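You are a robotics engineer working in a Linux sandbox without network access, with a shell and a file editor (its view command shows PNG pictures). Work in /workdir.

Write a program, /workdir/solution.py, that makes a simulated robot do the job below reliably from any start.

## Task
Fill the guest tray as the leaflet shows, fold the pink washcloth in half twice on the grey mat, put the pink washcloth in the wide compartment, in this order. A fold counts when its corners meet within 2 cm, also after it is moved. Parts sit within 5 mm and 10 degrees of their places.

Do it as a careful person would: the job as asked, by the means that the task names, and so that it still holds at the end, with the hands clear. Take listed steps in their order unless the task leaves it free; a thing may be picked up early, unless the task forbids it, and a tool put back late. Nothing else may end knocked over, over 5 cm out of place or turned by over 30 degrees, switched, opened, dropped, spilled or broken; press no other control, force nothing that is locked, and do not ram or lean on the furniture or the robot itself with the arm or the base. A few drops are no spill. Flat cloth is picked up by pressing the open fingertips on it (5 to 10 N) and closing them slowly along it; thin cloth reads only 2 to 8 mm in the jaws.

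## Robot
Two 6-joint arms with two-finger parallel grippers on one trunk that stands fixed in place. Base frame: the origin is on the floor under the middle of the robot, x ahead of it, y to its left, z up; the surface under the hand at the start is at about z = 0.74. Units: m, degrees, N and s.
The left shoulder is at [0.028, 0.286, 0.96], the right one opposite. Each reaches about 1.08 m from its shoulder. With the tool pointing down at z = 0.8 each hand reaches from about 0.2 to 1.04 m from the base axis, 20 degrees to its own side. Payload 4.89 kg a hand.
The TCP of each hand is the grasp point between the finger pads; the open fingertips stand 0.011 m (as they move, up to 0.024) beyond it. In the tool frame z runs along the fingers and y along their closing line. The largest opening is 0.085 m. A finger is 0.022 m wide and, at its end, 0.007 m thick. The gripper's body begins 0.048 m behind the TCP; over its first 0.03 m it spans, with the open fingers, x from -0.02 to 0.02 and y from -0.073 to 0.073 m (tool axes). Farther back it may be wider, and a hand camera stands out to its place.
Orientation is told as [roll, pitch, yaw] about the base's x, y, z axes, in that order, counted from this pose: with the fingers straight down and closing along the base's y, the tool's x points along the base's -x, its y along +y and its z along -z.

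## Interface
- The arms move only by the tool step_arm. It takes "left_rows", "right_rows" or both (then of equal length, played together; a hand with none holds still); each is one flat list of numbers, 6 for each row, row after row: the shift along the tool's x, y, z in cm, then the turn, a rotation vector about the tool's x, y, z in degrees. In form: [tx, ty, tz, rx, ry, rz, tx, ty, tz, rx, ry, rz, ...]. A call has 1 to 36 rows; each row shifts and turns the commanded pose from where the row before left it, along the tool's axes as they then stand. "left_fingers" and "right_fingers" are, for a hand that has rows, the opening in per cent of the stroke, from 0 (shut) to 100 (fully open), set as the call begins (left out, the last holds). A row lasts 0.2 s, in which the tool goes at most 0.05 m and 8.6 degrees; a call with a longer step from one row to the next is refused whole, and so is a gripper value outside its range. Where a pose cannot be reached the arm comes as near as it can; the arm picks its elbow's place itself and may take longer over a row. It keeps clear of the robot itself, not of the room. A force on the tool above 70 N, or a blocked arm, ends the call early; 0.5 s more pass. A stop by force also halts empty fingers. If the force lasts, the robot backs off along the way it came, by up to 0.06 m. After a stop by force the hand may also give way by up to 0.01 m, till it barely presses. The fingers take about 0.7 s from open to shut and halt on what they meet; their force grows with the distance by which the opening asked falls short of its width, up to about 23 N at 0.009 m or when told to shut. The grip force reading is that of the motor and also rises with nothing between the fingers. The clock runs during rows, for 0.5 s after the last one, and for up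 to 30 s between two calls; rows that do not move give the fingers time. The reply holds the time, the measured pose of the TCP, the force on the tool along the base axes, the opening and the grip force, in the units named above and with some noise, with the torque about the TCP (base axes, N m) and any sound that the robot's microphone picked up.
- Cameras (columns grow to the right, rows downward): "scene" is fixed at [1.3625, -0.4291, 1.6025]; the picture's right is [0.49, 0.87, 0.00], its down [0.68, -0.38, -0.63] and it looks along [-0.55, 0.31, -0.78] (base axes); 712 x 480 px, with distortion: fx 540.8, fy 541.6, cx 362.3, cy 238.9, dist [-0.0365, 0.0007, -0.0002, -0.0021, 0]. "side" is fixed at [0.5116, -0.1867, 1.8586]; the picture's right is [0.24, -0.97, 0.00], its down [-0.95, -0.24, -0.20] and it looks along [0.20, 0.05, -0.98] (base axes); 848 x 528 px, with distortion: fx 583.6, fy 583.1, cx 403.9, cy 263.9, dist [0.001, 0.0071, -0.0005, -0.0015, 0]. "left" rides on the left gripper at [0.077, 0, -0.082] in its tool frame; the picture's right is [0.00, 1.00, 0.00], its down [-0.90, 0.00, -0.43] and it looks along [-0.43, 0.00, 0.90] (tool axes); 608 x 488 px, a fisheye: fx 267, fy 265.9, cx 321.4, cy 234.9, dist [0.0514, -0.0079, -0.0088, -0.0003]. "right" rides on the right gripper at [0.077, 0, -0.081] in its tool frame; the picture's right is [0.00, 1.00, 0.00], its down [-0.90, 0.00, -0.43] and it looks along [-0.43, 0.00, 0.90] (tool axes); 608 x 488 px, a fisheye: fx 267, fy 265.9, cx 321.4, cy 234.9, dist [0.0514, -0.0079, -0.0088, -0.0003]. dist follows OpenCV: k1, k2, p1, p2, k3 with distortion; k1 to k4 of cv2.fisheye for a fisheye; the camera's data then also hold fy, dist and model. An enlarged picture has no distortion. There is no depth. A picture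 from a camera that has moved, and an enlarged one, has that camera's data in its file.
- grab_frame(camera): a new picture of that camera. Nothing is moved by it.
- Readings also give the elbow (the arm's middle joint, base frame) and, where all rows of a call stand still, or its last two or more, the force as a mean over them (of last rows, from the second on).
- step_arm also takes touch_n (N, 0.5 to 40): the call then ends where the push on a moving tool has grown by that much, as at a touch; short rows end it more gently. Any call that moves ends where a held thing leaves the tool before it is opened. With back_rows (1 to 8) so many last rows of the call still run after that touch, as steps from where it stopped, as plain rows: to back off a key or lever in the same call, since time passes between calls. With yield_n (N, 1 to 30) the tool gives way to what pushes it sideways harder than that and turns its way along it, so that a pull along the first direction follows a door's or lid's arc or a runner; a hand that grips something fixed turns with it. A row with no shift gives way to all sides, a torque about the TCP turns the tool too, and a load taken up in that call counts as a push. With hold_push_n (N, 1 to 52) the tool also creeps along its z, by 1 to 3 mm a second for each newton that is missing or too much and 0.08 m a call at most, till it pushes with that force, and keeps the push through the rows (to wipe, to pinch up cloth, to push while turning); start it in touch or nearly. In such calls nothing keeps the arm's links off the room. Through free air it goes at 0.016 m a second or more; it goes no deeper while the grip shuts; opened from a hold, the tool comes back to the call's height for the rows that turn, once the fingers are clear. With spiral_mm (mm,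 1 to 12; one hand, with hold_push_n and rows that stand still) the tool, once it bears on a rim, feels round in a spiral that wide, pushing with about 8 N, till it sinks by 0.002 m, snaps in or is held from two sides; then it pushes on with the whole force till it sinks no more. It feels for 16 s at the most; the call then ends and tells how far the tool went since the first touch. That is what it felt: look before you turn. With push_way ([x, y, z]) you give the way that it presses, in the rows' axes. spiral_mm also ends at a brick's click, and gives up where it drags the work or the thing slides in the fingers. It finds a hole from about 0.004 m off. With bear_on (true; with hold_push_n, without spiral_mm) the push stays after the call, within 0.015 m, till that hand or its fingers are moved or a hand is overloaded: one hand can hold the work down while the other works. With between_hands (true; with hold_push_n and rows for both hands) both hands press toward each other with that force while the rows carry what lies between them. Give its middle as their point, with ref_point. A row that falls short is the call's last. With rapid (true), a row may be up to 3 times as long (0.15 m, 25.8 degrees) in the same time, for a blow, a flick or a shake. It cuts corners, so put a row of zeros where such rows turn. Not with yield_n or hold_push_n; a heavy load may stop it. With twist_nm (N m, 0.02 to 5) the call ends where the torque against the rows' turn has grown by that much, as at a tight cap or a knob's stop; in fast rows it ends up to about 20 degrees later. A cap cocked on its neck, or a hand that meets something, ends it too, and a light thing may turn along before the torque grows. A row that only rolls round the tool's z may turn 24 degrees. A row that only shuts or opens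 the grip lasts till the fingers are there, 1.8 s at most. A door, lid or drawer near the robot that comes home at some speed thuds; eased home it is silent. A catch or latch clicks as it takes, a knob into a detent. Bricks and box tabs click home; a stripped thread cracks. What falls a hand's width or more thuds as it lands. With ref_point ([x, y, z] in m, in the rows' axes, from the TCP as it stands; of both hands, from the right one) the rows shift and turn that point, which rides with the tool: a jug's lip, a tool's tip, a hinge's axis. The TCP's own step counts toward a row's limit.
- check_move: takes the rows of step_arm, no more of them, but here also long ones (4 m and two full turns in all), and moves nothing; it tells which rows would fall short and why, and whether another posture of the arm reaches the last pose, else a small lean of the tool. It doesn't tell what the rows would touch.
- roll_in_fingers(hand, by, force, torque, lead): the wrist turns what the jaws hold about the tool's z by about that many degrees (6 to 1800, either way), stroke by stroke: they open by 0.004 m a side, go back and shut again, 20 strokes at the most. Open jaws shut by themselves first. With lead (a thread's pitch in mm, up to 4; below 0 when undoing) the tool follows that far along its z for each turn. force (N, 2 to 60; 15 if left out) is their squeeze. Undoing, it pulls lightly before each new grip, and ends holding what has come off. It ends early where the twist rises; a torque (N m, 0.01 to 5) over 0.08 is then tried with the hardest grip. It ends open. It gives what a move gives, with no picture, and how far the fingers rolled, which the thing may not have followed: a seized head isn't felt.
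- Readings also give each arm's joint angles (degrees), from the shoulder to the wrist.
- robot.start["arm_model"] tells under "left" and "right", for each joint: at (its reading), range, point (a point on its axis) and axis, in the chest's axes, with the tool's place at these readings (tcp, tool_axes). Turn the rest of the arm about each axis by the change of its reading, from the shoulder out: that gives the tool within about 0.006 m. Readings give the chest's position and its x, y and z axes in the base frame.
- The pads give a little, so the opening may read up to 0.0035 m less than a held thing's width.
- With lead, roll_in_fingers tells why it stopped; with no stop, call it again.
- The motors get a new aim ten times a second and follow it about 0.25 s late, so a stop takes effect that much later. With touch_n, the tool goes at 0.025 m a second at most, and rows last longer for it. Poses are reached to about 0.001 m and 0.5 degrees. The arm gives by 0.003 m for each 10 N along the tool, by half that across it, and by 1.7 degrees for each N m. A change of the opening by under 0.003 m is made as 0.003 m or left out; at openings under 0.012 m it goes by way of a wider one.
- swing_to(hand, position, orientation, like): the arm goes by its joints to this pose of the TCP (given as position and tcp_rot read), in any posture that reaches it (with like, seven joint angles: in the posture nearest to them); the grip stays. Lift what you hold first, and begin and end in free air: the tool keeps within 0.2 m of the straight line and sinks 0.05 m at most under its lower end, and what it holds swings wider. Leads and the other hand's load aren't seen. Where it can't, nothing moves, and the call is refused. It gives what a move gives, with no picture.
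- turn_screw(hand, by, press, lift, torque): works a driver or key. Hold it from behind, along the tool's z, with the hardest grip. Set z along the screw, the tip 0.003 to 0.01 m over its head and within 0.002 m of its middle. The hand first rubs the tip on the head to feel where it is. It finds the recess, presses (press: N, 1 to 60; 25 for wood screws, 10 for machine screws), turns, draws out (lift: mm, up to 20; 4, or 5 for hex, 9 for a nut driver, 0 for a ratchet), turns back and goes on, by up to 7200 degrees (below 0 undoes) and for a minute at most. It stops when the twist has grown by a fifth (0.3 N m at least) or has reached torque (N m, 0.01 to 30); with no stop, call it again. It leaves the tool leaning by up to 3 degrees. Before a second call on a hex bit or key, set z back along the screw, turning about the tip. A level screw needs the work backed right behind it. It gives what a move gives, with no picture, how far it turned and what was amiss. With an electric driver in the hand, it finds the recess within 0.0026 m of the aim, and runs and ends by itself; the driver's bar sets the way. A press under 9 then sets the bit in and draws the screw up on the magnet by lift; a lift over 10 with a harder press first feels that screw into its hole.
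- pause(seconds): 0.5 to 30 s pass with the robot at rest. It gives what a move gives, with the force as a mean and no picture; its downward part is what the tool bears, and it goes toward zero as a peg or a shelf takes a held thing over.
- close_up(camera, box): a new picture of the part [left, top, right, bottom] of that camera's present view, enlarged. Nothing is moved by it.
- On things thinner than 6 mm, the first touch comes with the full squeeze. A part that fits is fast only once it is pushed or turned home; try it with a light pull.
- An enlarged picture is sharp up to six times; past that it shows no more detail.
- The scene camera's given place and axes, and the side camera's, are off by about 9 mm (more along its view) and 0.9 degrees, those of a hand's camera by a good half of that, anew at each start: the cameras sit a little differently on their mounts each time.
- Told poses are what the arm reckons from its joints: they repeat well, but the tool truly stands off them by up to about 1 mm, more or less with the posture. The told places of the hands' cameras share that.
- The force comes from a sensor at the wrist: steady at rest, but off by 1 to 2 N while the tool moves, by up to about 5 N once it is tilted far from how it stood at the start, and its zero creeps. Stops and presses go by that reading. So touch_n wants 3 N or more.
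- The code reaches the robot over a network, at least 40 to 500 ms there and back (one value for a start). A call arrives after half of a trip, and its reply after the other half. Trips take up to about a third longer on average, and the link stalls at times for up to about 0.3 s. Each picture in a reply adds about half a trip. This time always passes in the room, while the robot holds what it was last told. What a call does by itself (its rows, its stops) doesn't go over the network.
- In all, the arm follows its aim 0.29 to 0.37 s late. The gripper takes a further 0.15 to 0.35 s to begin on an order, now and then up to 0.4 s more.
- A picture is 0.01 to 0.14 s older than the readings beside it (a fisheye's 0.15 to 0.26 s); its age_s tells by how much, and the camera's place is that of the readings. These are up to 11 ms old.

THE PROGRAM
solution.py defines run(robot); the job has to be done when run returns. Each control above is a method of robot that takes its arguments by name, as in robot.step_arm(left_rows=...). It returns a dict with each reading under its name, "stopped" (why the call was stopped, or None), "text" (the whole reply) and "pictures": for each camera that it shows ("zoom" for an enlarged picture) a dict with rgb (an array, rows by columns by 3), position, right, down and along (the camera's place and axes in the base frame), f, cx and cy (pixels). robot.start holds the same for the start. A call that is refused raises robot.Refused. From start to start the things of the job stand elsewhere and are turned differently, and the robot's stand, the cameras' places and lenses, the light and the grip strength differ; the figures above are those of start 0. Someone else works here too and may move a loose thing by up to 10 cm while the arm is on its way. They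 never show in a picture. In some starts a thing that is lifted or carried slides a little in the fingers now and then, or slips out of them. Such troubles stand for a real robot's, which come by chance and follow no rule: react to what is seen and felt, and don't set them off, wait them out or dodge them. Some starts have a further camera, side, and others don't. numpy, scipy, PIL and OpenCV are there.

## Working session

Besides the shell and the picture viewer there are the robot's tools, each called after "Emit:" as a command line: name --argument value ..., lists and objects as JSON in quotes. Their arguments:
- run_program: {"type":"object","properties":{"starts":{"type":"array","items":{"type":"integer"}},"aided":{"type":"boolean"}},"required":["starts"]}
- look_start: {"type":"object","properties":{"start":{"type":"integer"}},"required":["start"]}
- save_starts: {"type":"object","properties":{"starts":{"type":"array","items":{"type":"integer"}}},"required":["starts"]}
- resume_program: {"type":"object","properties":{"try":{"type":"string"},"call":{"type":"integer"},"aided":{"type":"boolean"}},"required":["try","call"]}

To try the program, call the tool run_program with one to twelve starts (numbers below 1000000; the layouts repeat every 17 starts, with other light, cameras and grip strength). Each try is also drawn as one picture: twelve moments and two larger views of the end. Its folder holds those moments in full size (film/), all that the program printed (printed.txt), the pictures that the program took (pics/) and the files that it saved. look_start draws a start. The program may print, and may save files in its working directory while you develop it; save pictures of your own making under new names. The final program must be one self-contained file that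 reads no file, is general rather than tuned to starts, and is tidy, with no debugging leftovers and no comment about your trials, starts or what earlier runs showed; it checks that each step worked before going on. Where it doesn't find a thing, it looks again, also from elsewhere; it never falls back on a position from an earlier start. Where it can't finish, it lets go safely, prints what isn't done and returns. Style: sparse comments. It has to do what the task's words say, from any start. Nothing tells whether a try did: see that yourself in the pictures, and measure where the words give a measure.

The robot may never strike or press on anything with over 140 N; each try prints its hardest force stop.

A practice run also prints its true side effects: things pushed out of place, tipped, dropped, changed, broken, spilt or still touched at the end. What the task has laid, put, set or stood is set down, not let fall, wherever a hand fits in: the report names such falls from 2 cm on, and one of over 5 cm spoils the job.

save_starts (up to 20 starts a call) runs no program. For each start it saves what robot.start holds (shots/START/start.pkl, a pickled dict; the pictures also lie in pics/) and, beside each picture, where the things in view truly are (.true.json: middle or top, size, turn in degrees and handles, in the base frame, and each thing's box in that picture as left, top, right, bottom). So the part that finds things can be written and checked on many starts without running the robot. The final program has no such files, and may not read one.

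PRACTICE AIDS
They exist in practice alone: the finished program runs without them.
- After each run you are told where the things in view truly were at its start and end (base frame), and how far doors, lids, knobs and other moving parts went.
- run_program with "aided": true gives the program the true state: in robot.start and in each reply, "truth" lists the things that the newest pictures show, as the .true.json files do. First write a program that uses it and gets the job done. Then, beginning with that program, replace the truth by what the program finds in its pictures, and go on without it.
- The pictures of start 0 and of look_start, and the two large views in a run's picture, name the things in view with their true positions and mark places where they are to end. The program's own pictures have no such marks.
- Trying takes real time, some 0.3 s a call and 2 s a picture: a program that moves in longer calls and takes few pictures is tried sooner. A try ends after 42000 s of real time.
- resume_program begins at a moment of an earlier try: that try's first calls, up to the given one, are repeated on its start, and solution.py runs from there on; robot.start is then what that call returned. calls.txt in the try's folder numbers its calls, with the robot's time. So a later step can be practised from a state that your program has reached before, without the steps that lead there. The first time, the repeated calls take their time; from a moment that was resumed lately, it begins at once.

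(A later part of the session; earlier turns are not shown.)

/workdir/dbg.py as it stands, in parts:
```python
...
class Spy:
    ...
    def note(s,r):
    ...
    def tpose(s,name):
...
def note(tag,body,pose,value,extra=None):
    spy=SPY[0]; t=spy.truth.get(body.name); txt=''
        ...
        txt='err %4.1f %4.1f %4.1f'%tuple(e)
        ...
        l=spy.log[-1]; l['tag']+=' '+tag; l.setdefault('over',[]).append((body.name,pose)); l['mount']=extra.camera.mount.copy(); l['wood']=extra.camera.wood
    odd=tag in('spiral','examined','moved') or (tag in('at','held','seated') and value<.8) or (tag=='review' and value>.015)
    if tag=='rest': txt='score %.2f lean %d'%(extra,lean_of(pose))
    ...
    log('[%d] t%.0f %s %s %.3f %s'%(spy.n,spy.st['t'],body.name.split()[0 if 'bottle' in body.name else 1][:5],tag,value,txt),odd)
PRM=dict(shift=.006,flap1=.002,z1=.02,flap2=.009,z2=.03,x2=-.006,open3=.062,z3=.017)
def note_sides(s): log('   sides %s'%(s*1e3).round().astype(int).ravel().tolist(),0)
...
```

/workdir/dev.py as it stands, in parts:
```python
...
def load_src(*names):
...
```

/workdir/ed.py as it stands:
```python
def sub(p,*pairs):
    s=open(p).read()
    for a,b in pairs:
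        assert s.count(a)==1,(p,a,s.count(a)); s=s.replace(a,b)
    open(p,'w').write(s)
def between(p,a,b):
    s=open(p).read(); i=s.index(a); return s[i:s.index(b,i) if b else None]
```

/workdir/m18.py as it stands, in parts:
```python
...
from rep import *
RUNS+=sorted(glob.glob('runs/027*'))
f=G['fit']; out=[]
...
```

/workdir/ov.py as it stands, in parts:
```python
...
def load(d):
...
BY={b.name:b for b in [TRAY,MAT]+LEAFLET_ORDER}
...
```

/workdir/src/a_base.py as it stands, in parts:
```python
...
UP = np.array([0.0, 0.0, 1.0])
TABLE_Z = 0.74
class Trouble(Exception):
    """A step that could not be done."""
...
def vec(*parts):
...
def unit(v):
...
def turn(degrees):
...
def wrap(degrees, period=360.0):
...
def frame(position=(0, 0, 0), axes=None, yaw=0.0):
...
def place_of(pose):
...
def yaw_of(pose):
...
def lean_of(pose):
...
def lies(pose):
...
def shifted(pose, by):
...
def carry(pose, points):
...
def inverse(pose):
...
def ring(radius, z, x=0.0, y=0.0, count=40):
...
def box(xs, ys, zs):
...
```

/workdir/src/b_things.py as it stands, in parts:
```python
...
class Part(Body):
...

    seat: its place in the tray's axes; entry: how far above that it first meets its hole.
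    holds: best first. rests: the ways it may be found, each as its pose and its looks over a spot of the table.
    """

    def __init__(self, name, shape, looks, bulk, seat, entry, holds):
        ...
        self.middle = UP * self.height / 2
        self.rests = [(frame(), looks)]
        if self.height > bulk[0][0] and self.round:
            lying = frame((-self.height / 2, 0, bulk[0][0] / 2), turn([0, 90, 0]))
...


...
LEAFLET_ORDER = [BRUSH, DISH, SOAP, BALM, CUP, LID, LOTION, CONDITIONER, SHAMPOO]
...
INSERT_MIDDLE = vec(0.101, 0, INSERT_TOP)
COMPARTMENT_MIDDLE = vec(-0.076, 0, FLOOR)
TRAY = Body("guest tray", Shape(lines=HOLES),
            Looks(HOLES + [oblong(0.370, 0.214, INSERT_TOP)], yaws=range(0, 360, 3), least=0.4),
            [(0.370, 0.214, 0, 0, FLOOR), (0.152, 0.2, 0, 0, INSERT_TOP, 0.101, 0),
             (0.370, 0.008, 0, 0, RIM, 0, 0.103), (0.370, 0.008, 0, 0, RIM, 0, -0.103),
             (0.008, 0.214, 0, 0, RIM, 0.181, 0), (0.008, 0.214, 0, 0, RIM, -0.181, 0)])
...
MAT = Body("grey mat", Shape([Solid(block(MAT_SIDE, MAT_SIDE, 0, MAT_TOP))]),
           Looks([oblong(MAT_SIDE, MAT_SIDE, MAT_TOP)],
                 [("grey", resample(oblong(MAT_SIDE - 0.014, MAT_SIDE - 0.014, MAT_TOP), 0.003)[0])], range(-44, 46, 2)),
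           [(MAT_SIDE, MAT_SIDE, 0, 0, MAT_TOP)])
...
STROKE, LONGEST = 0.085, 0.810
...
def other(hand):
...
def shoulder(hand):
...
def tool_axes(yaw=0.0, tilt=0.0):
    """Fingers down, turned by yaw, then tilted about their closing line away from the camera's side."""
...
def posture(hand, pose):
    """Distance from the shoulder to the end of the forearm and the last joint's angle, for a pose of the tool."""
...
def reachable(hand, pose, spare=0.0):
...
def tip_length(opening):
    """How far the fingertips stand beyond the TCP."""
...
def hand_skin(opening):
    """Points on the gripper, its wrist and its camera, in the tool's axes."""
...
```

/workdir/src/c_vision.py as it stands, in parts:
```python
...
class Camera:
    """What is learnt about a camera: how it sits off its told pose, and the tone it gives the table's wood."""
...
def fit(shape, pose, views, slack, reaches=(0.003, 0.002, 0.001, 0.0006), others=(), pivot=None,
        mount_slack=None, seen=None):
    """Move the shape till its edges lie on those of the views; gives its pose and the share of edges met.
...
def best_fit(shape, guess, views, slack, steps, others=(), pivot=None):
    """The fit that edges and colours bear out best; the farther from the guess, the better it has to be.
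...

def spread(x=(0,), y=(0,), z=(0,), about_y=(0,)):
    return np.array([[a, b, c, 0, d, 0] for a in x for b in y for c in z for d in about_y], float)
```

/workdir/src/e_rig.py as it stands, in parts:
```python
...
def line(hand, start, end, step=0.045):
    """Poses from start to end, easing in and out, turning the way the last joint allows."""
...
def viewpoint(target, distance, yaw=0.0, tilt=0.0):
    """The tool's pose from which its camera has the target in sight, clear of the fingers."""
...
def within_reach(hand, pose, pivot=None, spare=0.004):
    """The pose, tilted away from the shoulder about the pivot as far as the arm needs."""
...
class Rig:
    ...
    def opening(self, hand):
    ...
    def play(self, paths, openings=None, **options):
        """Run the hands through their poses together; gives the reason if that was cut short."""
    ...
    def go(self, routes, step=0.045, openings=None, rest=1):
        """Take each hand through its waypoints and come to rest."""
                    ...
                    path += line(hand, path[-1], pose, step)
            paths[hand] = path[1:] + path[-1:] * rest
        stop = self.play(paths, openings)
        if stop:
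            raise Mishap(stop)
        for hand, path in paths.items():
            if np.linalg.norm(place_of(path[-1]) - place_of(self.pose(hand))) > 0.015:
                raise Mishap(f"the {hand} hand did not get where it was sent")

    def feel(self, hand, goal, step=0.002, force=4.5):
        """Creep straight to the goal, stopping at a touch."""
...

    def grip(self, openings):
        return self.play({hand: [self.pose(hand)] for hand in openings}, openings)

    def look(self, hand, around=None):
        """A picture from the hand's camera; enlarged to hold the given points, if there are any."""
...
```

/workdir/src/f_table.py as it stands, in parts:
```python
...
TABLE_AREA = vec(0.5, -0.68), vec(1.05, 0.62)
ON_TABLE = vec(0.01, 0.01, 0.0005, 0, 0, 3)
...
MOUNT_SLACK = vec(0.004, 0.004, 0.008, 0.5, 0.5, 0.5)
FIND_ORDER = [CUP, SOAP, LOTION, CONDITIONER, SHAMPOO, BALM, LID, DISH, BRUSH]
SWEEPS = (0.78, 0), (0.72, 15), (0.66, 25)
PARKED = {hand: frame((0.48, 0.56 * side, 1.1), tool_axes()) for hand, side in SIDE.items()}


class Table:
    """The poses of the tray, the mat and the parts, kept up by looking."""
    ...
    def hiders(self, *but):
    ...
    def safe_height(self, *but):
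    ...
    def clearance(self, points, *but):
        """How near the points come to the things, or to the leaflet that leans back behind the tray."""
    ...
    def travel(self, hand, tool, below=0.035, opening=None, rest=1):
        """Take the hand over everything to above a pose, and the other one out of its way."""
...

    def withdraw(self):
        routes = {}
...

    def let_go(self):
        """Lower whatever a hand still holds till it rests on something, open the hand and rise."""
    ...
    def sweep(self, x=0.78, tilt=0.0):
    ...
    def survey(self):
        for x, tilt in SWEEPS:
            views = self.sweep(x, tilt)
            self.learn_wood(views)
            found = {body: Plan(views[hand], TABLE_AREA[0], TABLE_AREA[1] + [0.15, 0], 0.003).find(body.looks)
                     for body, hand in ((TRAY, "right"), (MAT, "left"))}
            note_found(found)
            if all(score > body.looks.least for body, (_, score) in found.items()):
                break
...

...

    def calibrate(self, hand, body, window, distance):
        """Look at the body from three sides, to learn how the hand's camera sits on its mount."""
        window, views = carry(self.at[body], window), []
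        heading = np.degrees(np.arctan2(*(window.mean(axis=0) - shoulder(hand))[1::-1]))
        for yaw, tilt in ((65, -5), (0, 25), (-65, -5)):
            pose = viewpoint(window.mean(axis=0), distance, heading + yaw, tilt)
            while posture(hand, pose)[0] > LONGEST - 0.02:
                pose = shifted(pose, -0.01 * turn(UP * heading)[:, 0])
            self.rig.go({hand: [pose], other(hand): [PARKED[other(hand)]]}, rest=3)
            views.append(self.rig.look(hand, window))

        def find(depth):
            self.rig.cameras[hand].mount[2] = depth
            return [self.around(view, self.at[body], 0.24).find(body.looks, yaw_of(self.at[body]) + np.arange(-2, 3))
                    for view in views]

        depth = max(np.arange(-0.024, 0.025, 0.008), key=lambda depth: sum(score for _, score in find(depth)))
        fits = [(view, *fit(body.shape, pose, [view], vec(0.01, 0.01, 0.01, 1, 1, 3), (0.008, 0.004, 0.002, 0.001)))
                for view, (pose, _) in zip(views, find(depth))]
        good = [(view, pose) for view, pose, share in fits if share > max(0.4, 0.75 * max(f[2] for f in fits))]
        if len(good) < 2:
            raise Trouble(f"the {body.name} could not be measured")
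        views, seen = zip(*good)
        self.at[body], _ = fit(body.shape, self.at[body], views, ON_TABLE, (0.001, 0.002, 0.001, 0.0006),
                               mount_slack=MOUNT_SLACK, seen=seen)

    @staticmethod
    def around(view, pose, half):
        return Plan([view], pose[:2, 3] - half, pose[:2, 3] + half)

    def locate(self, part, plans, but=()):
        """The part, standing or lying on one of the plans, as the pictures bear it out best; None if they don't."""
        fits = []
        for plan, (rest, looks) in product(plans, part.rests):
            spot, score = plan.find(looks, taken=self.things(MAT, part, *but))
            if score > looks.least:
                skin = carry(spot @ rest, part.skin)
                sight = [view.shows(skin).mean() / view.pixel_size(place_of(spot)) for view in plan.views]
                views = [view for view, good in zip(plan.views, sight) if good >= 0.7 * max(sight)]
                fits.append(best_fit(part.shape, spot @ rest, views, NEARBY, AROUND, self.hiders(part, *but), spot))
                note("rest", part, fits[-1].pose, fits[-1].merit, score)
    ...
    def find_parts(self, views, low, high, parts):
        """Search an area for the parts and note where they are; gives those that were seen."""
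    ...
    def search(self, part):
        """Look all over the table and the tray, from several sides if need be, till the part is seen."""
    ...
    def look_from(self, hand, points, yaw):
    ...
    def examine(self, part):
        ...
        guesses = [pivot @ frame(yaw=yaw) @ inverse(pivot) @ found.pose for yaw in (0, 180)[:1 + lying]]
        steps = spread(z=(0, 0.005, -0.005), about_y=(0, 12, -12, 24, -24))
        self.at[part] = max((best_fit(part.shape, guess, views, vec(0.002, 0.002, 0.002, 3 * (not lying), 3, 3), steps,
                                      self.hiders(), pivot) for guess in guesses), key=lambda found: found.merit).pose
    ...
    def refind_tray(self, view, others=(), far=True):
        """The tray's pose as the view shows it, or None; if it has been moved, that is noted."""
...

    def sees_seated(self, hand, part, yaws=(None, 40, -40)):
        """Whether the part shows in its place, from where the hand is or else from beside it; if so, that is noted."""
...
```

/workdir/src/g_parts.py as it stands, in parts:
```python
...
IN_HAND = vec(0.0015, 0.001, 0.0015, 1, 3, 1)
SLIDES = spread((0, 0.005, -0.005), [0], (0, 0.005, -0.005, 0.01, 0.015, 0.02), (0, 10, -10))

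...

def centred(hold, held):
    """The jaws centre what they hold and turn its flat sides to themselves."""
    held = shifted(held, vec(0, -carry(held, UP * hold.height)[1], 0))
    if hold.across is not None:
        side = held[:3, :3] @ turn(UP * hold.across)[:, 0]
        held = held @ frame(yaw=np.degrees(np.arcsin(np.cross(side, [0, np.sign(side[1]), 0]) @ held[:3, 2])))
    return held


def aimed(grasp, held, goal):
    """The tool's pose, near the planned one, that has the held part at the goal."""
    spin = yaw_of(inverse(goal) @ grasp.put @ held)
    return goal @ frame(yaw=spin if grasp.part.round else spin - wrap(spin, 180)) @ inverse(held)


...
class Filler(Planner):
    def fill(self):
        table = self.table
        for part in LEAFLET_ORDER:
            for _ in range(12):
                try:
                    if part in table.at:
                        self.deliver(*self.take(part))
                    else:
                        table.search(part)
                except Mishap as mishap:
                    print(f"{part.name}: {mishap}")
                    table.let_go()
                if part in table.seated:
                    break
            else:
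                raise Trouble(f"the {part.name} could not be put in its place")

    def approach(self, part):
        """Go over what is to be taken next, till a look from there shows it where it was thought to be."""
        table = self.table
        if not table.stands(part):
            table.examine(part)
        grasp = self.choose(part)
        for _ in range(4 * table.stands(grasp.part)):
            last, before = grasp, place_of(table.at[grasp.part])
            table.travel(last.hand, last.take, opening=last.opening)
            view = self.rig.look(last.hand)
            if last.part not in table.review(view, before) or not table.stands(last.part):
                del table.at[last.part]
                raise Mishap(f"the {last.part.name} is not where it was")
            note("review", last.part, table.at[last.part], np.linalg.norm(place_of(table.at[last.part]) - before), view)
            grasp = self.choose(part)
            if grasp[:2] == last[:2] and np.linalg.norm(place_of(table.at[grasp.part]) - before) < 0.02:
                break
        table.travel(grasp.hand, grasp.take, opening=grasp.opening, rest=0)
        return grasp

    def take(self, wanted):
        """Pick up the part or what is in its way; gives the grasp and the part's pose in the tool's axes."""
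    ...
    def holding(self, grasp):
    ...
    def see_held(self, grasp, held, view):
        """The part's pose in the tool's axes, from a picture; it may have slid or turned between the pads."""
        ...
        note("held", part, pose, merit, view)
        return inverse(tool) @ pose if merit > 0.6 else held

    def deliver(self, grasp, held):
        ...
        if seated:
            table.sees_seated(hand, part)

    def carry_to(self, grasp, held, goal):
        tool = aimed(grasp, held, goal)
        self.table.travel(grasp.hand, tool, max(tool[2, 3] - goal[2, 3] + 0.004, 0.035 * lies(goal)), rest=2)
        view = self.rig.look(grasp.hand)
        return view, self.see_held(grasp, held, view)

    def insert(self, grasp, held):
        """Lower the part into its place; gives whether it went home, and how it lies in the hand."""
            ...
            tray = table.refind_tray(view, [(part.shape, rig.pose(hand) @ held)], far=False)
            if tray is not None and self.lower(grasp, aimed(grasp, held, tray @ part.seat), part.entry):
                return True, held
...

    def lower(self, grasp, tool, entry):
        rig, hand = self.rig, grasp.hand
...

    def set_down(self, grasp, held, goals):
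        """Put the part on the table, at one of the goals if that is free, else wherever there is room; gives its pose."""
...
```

```bash
cd /workdir && cp -r src src_old3 && python3 - <<'E'
from ed import *
sub('src/c_vision.py',
('''def spread(x=(0,), y=(0,), z=(0,), about_y=(0,)):
    return np.array([[a, b, c, 0, d, 0] for a in x for b in y for c in z for d in about_y], float)''',
'''def spread(x=(0,), y=(0,), z=(0,), about_x=(0,), about_y=(0,)):
    return np.array(list(product(x, y, z, about_x, about_y, [0])), float)'''))
sub('src/b_things.py',
('''    holds: best first. rests: the ways it may be found, each as its pose and its looks over a spot of the table.
''','''    holds: best first. rests: the ways it may be found, each as its pose and its looks over a spot of the table.
    perches: the steps from its seat to where one side of it has caught on the hole's rim.
'''),
('''        self.rests = [(frame(), looks)]
''','''        about_y, about_x = np.minimum(np.degrees(entry / vec(bulk[0][:2])), 15)
        self.perches = np.vstack([spread(z=[entry / 2], about_x=(about_x, -about_x)),
                                  spread(z=[entry / 2], about_y=(about_y, -about_y))])
        self.rests = [(frame(), looks)]
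'''))
sub('src/e_rig.py',
('''            paths[hand] = path[1:] + path[-1:] * rest
        stop = self.play(paths, openings)
''','''            paths[hand] = path[1:] + path[-1:] * rest
        self.follow(paths, openings)

    def follow(self, paths, openings=None):
        stop = self.play(paths, openings)
'''),
('''    def grip(self, openings):''','''    def press(self, hand, slide=UP * 0, **options):
        """Bear down on what is under the hand, while sliding by so much."""
        pose = self.pose(hand)
        path = [shifted(pose, slide * share) for share in np.linspace(0, 1, 3 + int(np.linalg.norm(slide) / 0.0005))]
        self.play({hand: path}, hold_push_n=6, push_way=(-pose[2, :3]).round(4).tolist(), **options)

    def grip(self, openings):'''))
old=between('src/f_table.py','    def calibrate(self','    @staticmethod')
sub('src/f_table.py',(old,'''    def calibrate(self, hand, body, window, distance):
        """Look at the body from three sides, to learn how the hand's camera sits on its mount."""
        window = carry(self.at[body], window)
        heading = np.degrees(np.arctan2(*(window.mean(axis=0) - shoulder(hand))[1::-1]))
        for stations in STATIONS:
            views = []
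            for yaw, tilt in stations:
                pose = viewpoint(window.mean(axis=0), distance, heading + yaw, tilt)
                while posture(hand, pose)[0] > LONGEST - 0.02:
                    pose = shifted(pose, -0.01 * turn(UP * heading)[:, 0])
                self.rig.go({hand: [pose], other(hand): [PARKED[other(hand)]]}, rest=3)
                views.append(self.rig.look(hand, window))
            if self.measure(body, views):
                return
        raise Trouble(f"the {body.name} could not be measured")

    def measure(self, body, views):
        """Fit the body's pose and the camera's mount together; gives whether the views agree on them."""
        camera = views[0].camera

        def find(depth):
            camera.mount[:] = vec(0, 0, depth, 0, 0, 0)
            return [self.around(view, self.at[body], 0.24).find(body.looks, yaw_of(self.at[body]) + np.arange(-2, 3))
                    for view in views]

        depth = max(np.arange(-0.024, 0.025, 0.008), key=lambda depth: sum(score for _, score in find(depth)))
        reaches = 0.008, 0.004, 0.004, 0.002, 0.002, 0.001
        fits = [(view, *fit(body.shape, pose, [view], vec(0.01, 0.01, 0.01, 1, 1, 3), reaches))
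                for view, (pose, _) in zip(views, find(depth))]
        good = [(view, pose) for view, pose, share in fits if share > 0.5]
        if len(good) < 2:
            return False
        views, seen = zip(*good)
        pose, share = fit(body.shape, self.at[body], views, ON_TABLE, (0.001, 0.002, 0.001, 0.0006),
                          mount_slack=MOUNT_SLACK, seen=seen)
        if share > 0.5:
            self.at[body] = pose
        return share > 0.5

'''),
('''SWEEPS = (0.78, 0), (0.72, 15), (0.66, 25)
''','''SWEEPS = (0.78, 0), (0.72, 15), (0.66, 25)
STATIONS = ((65, -5), (0, 25), (-65, -5)), ((40, 10), (-40, 10), (-85, 0)), ((-20, 0), (20, 20), (85, 0))
'''),
('''    def withdraw(self):''','''    def carry_low(self, hand, tool, load):
        """Take the hand and its load to above a pose: first away from the table's edge, and no higher than need be."""
        start, bulk = self.rig.pose(hand), np.vstack([load, hand_skin(round(self.rig.opening(hand), 3))])
        lowest = TABLE_Z + 0.04 - (load @ start[2, :3]).min()
        highest = lowest + self.safe_height() - TABLE_Z - 0.036
        first, last = (shifted(pose, UP * (lowest - pose[2, 3])) for pose in (start, tool))
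        inward = [shifted(first, (way, 0, 0)) for way in (0.04, 0.08, 0.12) if way < tool[0, 3] - start[0, 3]]
        via = [pose for pose in inward if reachable(hand, pose)][-1:]
        path = [first]
        for pose in via + [last]:
            path += line(hand, path[-1], pose, 0.03)
        rises = np.zeros(len(path))
        for k, pose in enumerate(path):
            while lowest + rises[k] < highest and self.clearance(carry(pose, bulk) + UP * rises[k], MAT) < 0.022:
                rises[k] += 0.01
        rows = np.arange(len(path))
        rises = (rises - 0.025 * np.maximum(np.abs(rows[:, None] - rows) - 1, 0)).max(axis=1)
        path = [within_reach(hand, shifted(pose, UP * rise), spare=0) for pose, rise in zip(path, rises)]
        self.rig.follow({hand: line(hand, start, path[0]) + path[1:] + path[-1:] * 2})

    def withdraw(self):'''),
('''        steps = spread(z=(0, 0.005, -0.005), about_y=(0, 12, -12, 24, -24))
''','''        steps = spread(z=(0, 0.005, -0.005), about_x=(0, 14, -14)[:3 - 2 * lying], about_y=(0, 12, -12, 24, -24))
'''))
old=between('src/f_table.py','    def sees_seated(self',None)
sub('src/f_table.py',(old,'''    def at_seat(self, part, view):
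        """The part's pose if the view shows it at its place, be it home or caught on the rim; else None."""
        merit, pose = best_fit(part.shape, self.at[TRAY] @ part.seat, [view], vec(0.002, 0.002, 0.002, 2, 2, 2),
                               np.vstack([spread(), part.perches]), self.hiders(part))
        note("seated", part, pose, merit, view)
        return pose if merit > 0.6 else None

    def is_home(self, part, pose):
        return (pose is not None and lean_of(pose) < 5
                and np.linalg.norm(place_of(pose) - carry(self.at[TRAY], place_of(part.seat))) < 0.005)

    def look_at_seat(self, hand, part, yaws=(None, 40, -40)):
        """Look for the part at its place, from where the hand is or else from beside it; gives whether it is there."""
        points = carry(self.at[TRAY] @ part.seat, np.vstack([part.skin, ring(0.06, part.entry)]))
        for yaw in yaws:
            pose = self.at_seat(part, self.look_from(hand, points, yaw) if yaw else self.rig.look(hand, points))
            if self.is_home(part, pose):
                self.seated.append(part)
                self.at.pop(part, None)
                return True
            if pose is not None:
                self.at[part] = pose
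        return part in self.at

    def inspect(self):
        """Look over the filled tray; a part that no look shows in its place counts as lost."""
        doubted = list(self.seated)
        for yaw in (0, 55, -55):
            if doubted:
                view = self.look_from("right", carry(self.at[TRAY], INSERT_MIDDLE + box((-0.08, 0.08), (-0.1, 0.1), (0, 0.07))), yaw)
                self.refind_tray(view, far=False)
                doubted = [part for part in doubted if not self.is_home(part, self.at_seat(part, view))]
        self.seated = [part for part in self.seated if part not in doubted]
        return not doubted
'''),
('''        for x, tilt in SWEEPS:
            views = sum(self.sweep(x, tilt).values(), [])
            if part in self.find_parts(views, *TABLE_AREA, [p for p in LEAFLET_ORDER if p not in self.seated]):
                return
            if self.sees_seated("right", part, (40, -40)):
                return
''','''        for x, tilt in SWEEPS:
            views = sum(self.sweep(x, tilt).values(), [])
            if part in self.find_parts(views, *TABLE_AREA, [p for p in LEAFLET_ORDER if p not in self.seated]):
                return
            if self.look_at_seat("right", part, (40 - tilt, -40 - tilt)):
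                return
'''))
sub('src/g_parts.py',
(between('src/g_parts.py','def centred(','def aimed('),'''def centred(hold, held):
    """The jaws centre what they hold and turn its sides to themselves."""
    pads = carry(held, UP * hold.height)
    line_now = held[:3, 2] if hold.across is None else held[:3, :3] @ turn(UP * hold.across)[:, 0]
    axis = np.cross(line_now, unit(line_now * ((1, 0, 1) if hold.across is None else (0, 1, 0))))
    return frame(pads * [1, 0, 1], turn(unit(axis) * np.degrees(np.arcsin(np.linalg.norm(axis))))) @ shifted(held, -pads)


def downhill(pose):
    """The short slide that takes a tilted part off the rim it has caught on."""
    return 0.004 * unit(pose[:3, 2] * [1, 1, 0])


'''),
(between('src/g_parts.py','    def fill(self):','    def approach('),'''    def fill(self):
        table, tries = self.table, dict.fromkeys(LEAFLET_ORDER, 0)
        while len(table.seated) < len(LEAFLET_ORDER) or not table.inspect():
            part = next(part for part in LEAFLET_ORDER if part not in table.seated)
            tries[part] += 1
            if tries[part] > 12:
                raise Trouble(f"the {part.name} could not be put in its place")
            try:
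                if part not in table.at:
                    table.search(part)
                elif self.is_perched(part) and tries[part] % 4:
                    self.push_home(part)
                else:
                    self.deliver(*self.take(part))
            except Mishap as mishap:
                print(f"{part.name}: {mishap}")
                table.let_go()

    def is_perched(self, part):
        """Whether a flat part lies aslant in its hole."""
        pose, seat = self.table.at[part], self.table.at[TRAY] @ part.seat
        return part.height < 0.03 and 3 < lean_of(pose) < 30 and np.linalg.norm((pose - seat)[:2, 3]) < 0.008

    def push_home(self, part):
        """Press the shut fingertips on the part and slide it off the rim."""
        rig, table = self.rig, self.table
        pose = table.at[part]
        middle, yaw = carry(pose, part.middle), wrap(yaw_of(table.at[TRAY]) + 90, 180)
        tool = within_reach("right", frame(middle + UP * tip_length(0), tool_axes(yaw)), middle)
        table.travel("right", tool, opening=0.001)
        rig.go({"right": [shifted(tool, UP * 0.03)]}, rest=0)
        del table.at[part]
        if rig.feel("right", shifted(tool, -UP * 0.006), 0.003):
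            rig.press("right", downhill(pose))
        table.withdraw()
        table.look_at_seat("right", part, (20, -40))

'''),
('''        return inverse(tool) @ pose if merit > 0.6 else held
''','''        if merit < 0.6:
            return held
        # Its distance from the camera is the least sure, and nothing shifts it across the pads, so that is left as it was.
        moved = carry(pose @ inverse(tool @ held), place_of(pads)) - place_of(pads)
        across, sight = unit(tool[:3, 0] * [1, 1, 0]), unit(place_of(pose) - view.eye)
        if np.linalg.norm(moved) < 0.0055 and abs(sight @ across) > 0.3:
            pose = shifted(pose, -sight * (moved @ across) / (sight @ across))
        return inverse(tool) @ pose
'''),
("SLIDES = spread((0, 0.005, -0.005), [0], (0, 0.005, -0.005, 0.01, 0.015, 0.02), (0, 10, -10))","SLIDES = spread(x=(0, 0.005, -0.005), z=(0, 0.005, -0.005, 0.01, 0.015, 0.02), about_y=(0, 10, -10))"),
("            table.sees_seated(hand, part)","            table.look_at_seat(hand, part)"),
('''        tool = aimed(grasp, held, goal)
        self.table.travel(grasp.hand, tool, max(tool[2, 3] - goal[2, 3] + 0.004, 0.035 * lies(goal)), rest=2)
''','''        tool = aimed(grasp, held, goal)
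        if lies(goal) or lies(self.rig.pose(grasp.hand) @ held):
            self.table.travel(grasp.hand, tool, max(tool[2, 3] - goal[2, 3] + 0.004, 0.035 * lies(goal)), rest=2)
        else:
            self.table.carry_low(grasp.hand, tool, carry(held, grasp.part.skin))
'''),
("self.lower(grasp, aimed(grasp, held, tray @ part.seat), part.entry)","self.lower(grasp, held, aimed(grasp, held, tray @ part.seat))"),
(between('src/g_parts.py','    def lower(self','    def set_down('),'''    def lower(self, grasp, held, tool):
        """Let the part down, feeling for its hole if it meets the rim; gives whether it went all the way."""
        rig, (part, hand) = self.rig, grasp[:2]

        def short(by):
            return rig.pose(hand)[2, 3] - tool[2, 3] > max(by, 0.004)

        rig.go({hand: [shifted(tool, UP * (part.entry + 0.007))]}, rest=0)
        rig.feel(hand, shifted(tool, -UP * 0.003), 0.002)
        note("down", grasp.part, tool, rig.pose(hand)[2, 3] - tool[2, 3])
        if self.holding(grasp) and short(0.65 * part.entry):
            rig.press(hand, spiral_mm=3)
            note("spiral", grasp.part, tool, rig.pose(hand)[2, 3] - tool[2, 3])
        if self.holding(grasp) and short(0):
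            pose = rig.pose(hand) @ self.see_held(grasp, held, rig.look(hand, carry(rig.pose(hand) @ held, part.skin)))
            if lean_of(pose) > 3:
                rig.press(hand, downhill(pose))
                note("slid", grasp.part, tool, rig.pose(hand)[2, 3] - tool[2, 3])
        return not short(0)

'''))
sub('dbg.py',("PRM=dict(shift=.006,flap1=.002,z1=.02,flap2=.009,z2=.03,x2=-.006,open3=.062,z3=.017)","PRM=dict(shift=.007,flap1=.002,z1=.02,flap2=.010,z2=.03,x2=0,open3=.064,z3=.032)"),
("tag in('spiral','examined','moved')","tag in('spiral','slid','examined','moved')"))
E
grep -n "sees_seated\|holds_something" src/*.py mock*.py | cut -c1-140
cat > m19.py <<'E'
# replay at_seat on logged 'seated' pictures
import sys; arg=sys.argv[1:]; sys.argv=['']
from ov import *
import glob,time
G=load_src(*'abcdefg'); globals().update(G); BY={b.name:b for b in [TRAY,MAT]+LEAFLET_ORDER}; last=[0]
G['note']=lambda tag,part,pose,merit,v:last.__setitem__(0,(merit,pose))
for d in sorted(glob.glob('runs/027*'))[int(arg[0])::2]:
    L=load(d); tb=Table(None); out=[]
    for l in L[:90]:
        if 'over' not in l: continue
        for n,p in l['over']:
            if n=='guest tray': tray=p
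        n,p=l['over'][0]
        if 'seated' in l['tag']:
            c=Camera(); c.mount=l['mount'].copy(); c.wood=l['wood']; v=views(G,[l],{l['cam']:c})[0]
            T={t['name'].replace('travel ',''):t for t in l['truth']}; tb.at={TRAY:tpose(G,T['guest tray']) if 'guest tray' in T else tray}; tb.at[TRAY]=frame(vec(tray[:2,3],TABLE_Z),tray[:3,:3])
            part=BY[n]; t0=time.time(); pose=tb.at_seat(part,v); m,q=last[0]; home=tb.is_home(part,pose); tt=T[n]['tilt'] if n in T else -1
            out.append('%s %.1f/%.0f/%.0f%s'%(n.split()[0 if 'bottle' in n else 1][:3],m,lean_of(q),np.linalg.norm(place_of(q)-carry(tb.at[TRAY],place_of(part.seat)))*1e3,'' if home and tt==0 else ' <<%s %s>>'%(home,tt)))
            if part not in tb.seated: tb.seated.append(part)
    print(d[-2:],' '.join(out),flush=True)
E
(python3 m19.py 0 > a.txt 2>&1 & python3 m19.py 1 > b.txt 2>&1; wait); cat a.txt b.txt
```

```text
src/e_rig.py:60:    def holds_something(self, hand):
src/f_table.py:102:            if rig.holds_something(hand):
mock.py:38:    rig.look=lambda *a:None; tb.review=lambda *a:LEAFLET_ORDER; tb.refind_tray=lambda *a,**k:tb.at[TRAY]; tb.sees_seated=lambda h
mock2.py:19:    rig.look=lambda *a:None; tb.review=lambda *a:LEAFLET_ORDER; tb.refind_tray=lambda *a,**k:tb.at[TRAY]; tb.sees_seated=lambda 
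Traceback (most recent call last):
  File "/workdir/m19.py", line 3, in <module>
    from ov import *
  File "/workdir/ov.py", line 3, in <module>
    G=load_src(*'abcde'); globals().update(G)
  File "/workdir/dev.py", line 5, in load_src
    if not names or f.split('/')[-1][0] in names: exec(compile(open(f).read(),f,'exec'),g)
                                                  ~~~~^^^^^^^^^^^^^^^^^^^^^^^^^^^^^^^^^^^^
  File "/workdir/src/b_things.py", line 105, in <module>
    BRUSH = Part("nail brush",
  File "/workdir/src/b_things.py", line 68, in __init__
    self.perches = np.vstack([spread(z=[entry / 2], about_x=(about_x, -about_x)),
                              ^^^^^^
NameError: name 'spread' is not defined
Traceback (most recent call last):
  File "/workdir/m19.py", line 3, in <module>
    from ov import *
  File "/workdir/ov.py", line 3, in <module>
    G=load_src(*'abcde'); globals().update(G)
  File "/workdir/dev.py", line 5, in load_src
    if not names or f.split('/')[-1][0] in names: exec(compile(open(f).read(),f,'exec'),g)
                                                  ~~~~^^^^^^^^^^^^^^^^^^^^^^^^^^^^^^^^^^^^
  File "/workdir/src/b_things.py", line 105, in <module>
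    BRUSH = Part("nail brush",
  File "/workdir/src/b_things.py", line 68, in __init__
    self.perches = np.vstack([spread(z=[entry / 2], about_x=(about_x, -about_x)),
                              ^^^^^^
NameError: name 'spread' is not defined
```

```bash
cd /workdir && ls && wc -l src/*.py && cat mk.sh && cat dbg.py && cat f2.py
```

```text
a.txt
b.txt
bench.pkl
bench.py
c1.py
c2.py
c3.py
c4.py
c5.py
c6.py
c7.py
c8.py
cal.pkl
cal2.pkl
cal7.npy
cal7b.npy
cal7c.npy
cam0.py
cl.py
clib.py
data.py
dbg.py
dev.py
e1.py
e2.py
e3.py
e4.py
e5.py
ed.py
f1.py
f2.py
f3.py
last.sh
lib0.py
m1.py
m10.py
m10_0.pkl
m10_1.pkl
m11.py
m12.py
m13.py
m14.py
m15.py
m16.py
m17.py
m18.py
m19.py
m2.py
m3.py
m4.py
m5.py
m6.py
m7.py
m7_0.pkl
m7_1.pkl
m8.py
m9.py
mk.sh
mock.py
mock2.py
mont.py
ov.py
paint.pkl
pics
rep.py
runs
sheet.py
shots
solution.py
src
src_old1
src_old2
src_old3
start0
t1.py
t10.py
t11.py
t12.py
t13.py
t2.py
t3.py
t4.py
t5.py
t6.py
t7.py
t8.py
t9.py
tr.py
v
x1.py
x2.py
x3.py
x4.py
x5.py
xlib.py
  175 src/a_base.py
  228 src/b_things.py
  196 src/c_vision.py
   58 src/d_finding.py
  132 src/e_rig.py
  315 src/f_table.py
  313 src/g_parts.py
  235 src/h_cloth.py
 1652 total
#!/bin/bash
# mk.sh extra.py... : sources + harness + experiment
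cat src/[a-x]_*.py dbg.py "$@" > solution.py; python3 -c "compile(open('solution.py').read(),'s','exec')"


# ---- development harness
import pickle, time
class Spy:
    def __init__(s,robot):
        s.r=robot; s.start=robot.start; s.Refused=robot.Refused; s.log=[]; s.st=robot.start; s.truth={}; s.tag=''; s.n=0; s.t0=time.time(); s.note(robot.start)
    def note(s,r):
        for t in r.get('truth') or []: s.truth[t['name'].replace('travel ','')]=t
    def __getattr__(s,name):
        def f(**kw):
            r=getattr(s.r,name)(**kw); s.note(r); s.n+=1
            if 't' in r: s.st=r
            if r.get('stopped'): log('   [%d] stopped: %s'%(s.n,r['stopped'][:150]),'as much as was asked' not in r['stopped'] and 'sank' not in r['stopped'])
            for p in (r.get('pictures') or {}).values():
                s.log.append(dict(cam=kw.get('camera'),tag=s.tag,n=s.n,pic=p,st={k:v for k,v in s.st.items() if k not in('pictures','text','truth','arm_model')},truth=r.get('truth')))
            return r
        return f
    def tpose(s,name):
        t=s.truth[name]
        if 'top' in t: return frame(t['top'][:2]+[TABLE_Z],yaw=t['yaw'])
        return frame(t['centre'][:2]+[t['foot_top_z'][0]],yaw=t['yaw'])
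    def aim(s,cam,pt,half,tag=''):
        c=s.cams[cam] if hasattr(s,'cams') and 'cams' in s.__dict__ else s.start['pictures'][cam]
        d=np.array(pt)-c['position']; z=d@c['along']; u=c['cx']+c['f']*(d@c['right'])/z; v=c['cy']+c['f']*(d@c['down'])/z
        w=c['f']*half/z; H,W=c['rgb'].shape[:2]; s.tag=tag
        return s.close_up(camera=cam,box=[int(x) for x in (max(0,u-w*W/H),max(0,v-w),min(W,u+w*W/H),min(H,v+w))])
    def save(s):
        pickle.dump(s.log,open('log.pkl','wb')); print('real %.0f s, calls %d'%(time.time()-s.t0,s.n))
SPY=[None]; LOUD=('away',)
def log(t,loud):
    open('notes.txt','a').write(t+'\n')
    if loud: print(t.split(' l(')[0].split(' r(')[0])
def note(tag,body,pose,value,extra=None):
    spy=SPY[0]; t=spy.truth.get(body.name); txt=''
    if t and isinstance(extra,View) and 'centre' in t:
        mid=carry(pose,UP*t['size'][2]/2); e=(mid-np.array(t['centre']))*1e3
        txt='err %4.1f %4.1f %4.1f'%tuple(e)
        if not getattr(body,'round',False): txt+=' yaw %.1f'%wrap(yaw_of(pose)-t['yaw'],180)
        txt+=' lean %.1f/%s z %s'%(lean_of(pose),t['tilt'],t['foot_top_z'][0])
    if isinstance(extra,View):
        l=spy.log[-1]; l['tag']+=' '+tag; l.setdefault('over',[]).append((body.name,pose)); l['mount']=extra.camera.mount.copy(); l['wood']=extra.camera.wood
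    odd=tag in('spiral','slid','examined','moved') or (tag in('at','held','seated') and value<.8) or (tag=='review' and value>.015)
    if tag=='rest': txt='score %.2f lean %d'%(extra,lean_of(pose))
    elif isinstance(extra,View) and t and 'centre' in t and tag=='held' and np.abs(e).max()>4: odd=1
    log('[%d] t%.0f %s %s %.3f %s'%(spy.n,spy.st['t'],body.name.split()[0 if 'bottle' in body.name else 1][:5],tag,value,txt),odd)
PRM=dict(shift=.007,flap1=.002,z1=.02,flap2=.010,z2=.03,x2=0,open3=.064,z3=.032)
def note_sides(s): log('   sides %s'%(s*1e3).round().astype(int).ravel().tolist(),0)
def note_cloth(tag,F,outline=None,view=None):
    spy=SPY[0]; t=spy.truth.get('pink washcloth'); txt=''; st=spy.st
    if t:
        c=np.array(t['own_corners']); c=carry(inverse(F.axes),c); d=np.linalg.norm(c[:,None,:2]-c[None,:,:2],axis=2).max()
        txt=' '.join('(%d %d %d)'%tuple(x) for x in (c*1000).round())+' top %d'%((t['top_z']-.74)*1e3)+(' SPREAD %d'%(d*1e3) if d<.1 else '')
    if outline is not None:
        txt+=' est '+' '.join('(%d %d)'%tuple((p*1e3).round()[:2]) for p in (outline if len(outline)==1 else [corner(outline,*k) for k in ((-1,1),(-1,-1),(1,-1),(1,1))]))
        l=spy.log[-1]; l['tag']+=' '+tag; l['outline']=outline; l['axes']=F.axes; l['mount']=view.camera.mount.copy(); l['wood']=view.camera.wood
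    else:
        for h in SIDE:
            p=F.tip(h)
            if p[2]<.26: txt+=' %s(%d %d %d) w%.1f F%s'%(h[0],*(p*1e3).round(),st[h+'_opening']*1e3,np.round(st[h+'_wrist_force']).astype(int).tolist())
        if tag in SHOTS and t: spy.aim('scene',np.array(t['centre'])+[0,0,.01],.12,tag)
    log('[%d] t%.0f %s %s'%(spy.n,st['t'],tag,txt),tag in LOUD)
SHOTS=()
def snap(table,tag):
    spy=SPY[0]
    s=dict(n=spy.n,cams={h:(c.mount.tolist(),[float(x) for x in c.wood]) for h,c in table.rig.cameras.items()},at={b.name:p.tolist() for b,p in table.at.items()},seated=[b.name for b in table.seated],trodden=[t[::9].tolist() for t in table.trodden])
    open('state_%s.py'%tag,'w').write('\nSTATE=%r\n'%s); log('STATE %s call %d'%(tag,spy.n),0)
def restore(robot):
    spy=SPY[0]=Spy(robot); pics={}
    for c in ('scene','left','right'):
        r=robot.grab_frame(camera=c); spy.note(r); pics[c]=r['pictures'][c]
    spy.n=STATE['n']+3; spy.start=dict(robot.start); spy.start['pictures']=pics
    rig=Rig(spy); table=Table(rig); by={b.name:b for b in [TRAY,MAT]+LEAFLET_ORDER}
    for h,(m,w) in STATE['cams'].items(): rig.cameras[h].mount[:]=m; rig.cameras[h].wood=np.array(w,np.float32)
    table.at={by[n]:np.array(p) for n,p in STATE['at'].items()}; table.seated=[by[n] for n in STATE['seated']]; table.trodden=[np.array(t) for t in STATE.get('trodden',[])]
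    return spy,rig,table
def note_found(f): pass

def run(robot):
    spy=SPY[0]=Spy(robot); rig=Rig(spy); table=Table(rig)
    try:
        table.survey(); print('survey',spy.n,spy.st['t'],[b.name for b in LEAFLET_ORDER if b not in table.at], 'mat err',((table.at[MAT]-spy.tpose('grey mat'))[:2,3]*1e3).round(1)); snap(table,'survey')
        Filler(rig,table).fill(); snap(table,'filled')
        F=Folder(rig,table); F.attempt(F.first_fold); snap(table,'fold1'); F.attempt(F.second_fold); snap(table,'fold2'); F.attempt(F.put_away)
    except Trouble as e: print('TROUBLE',e)
    finally: spy.save()
```

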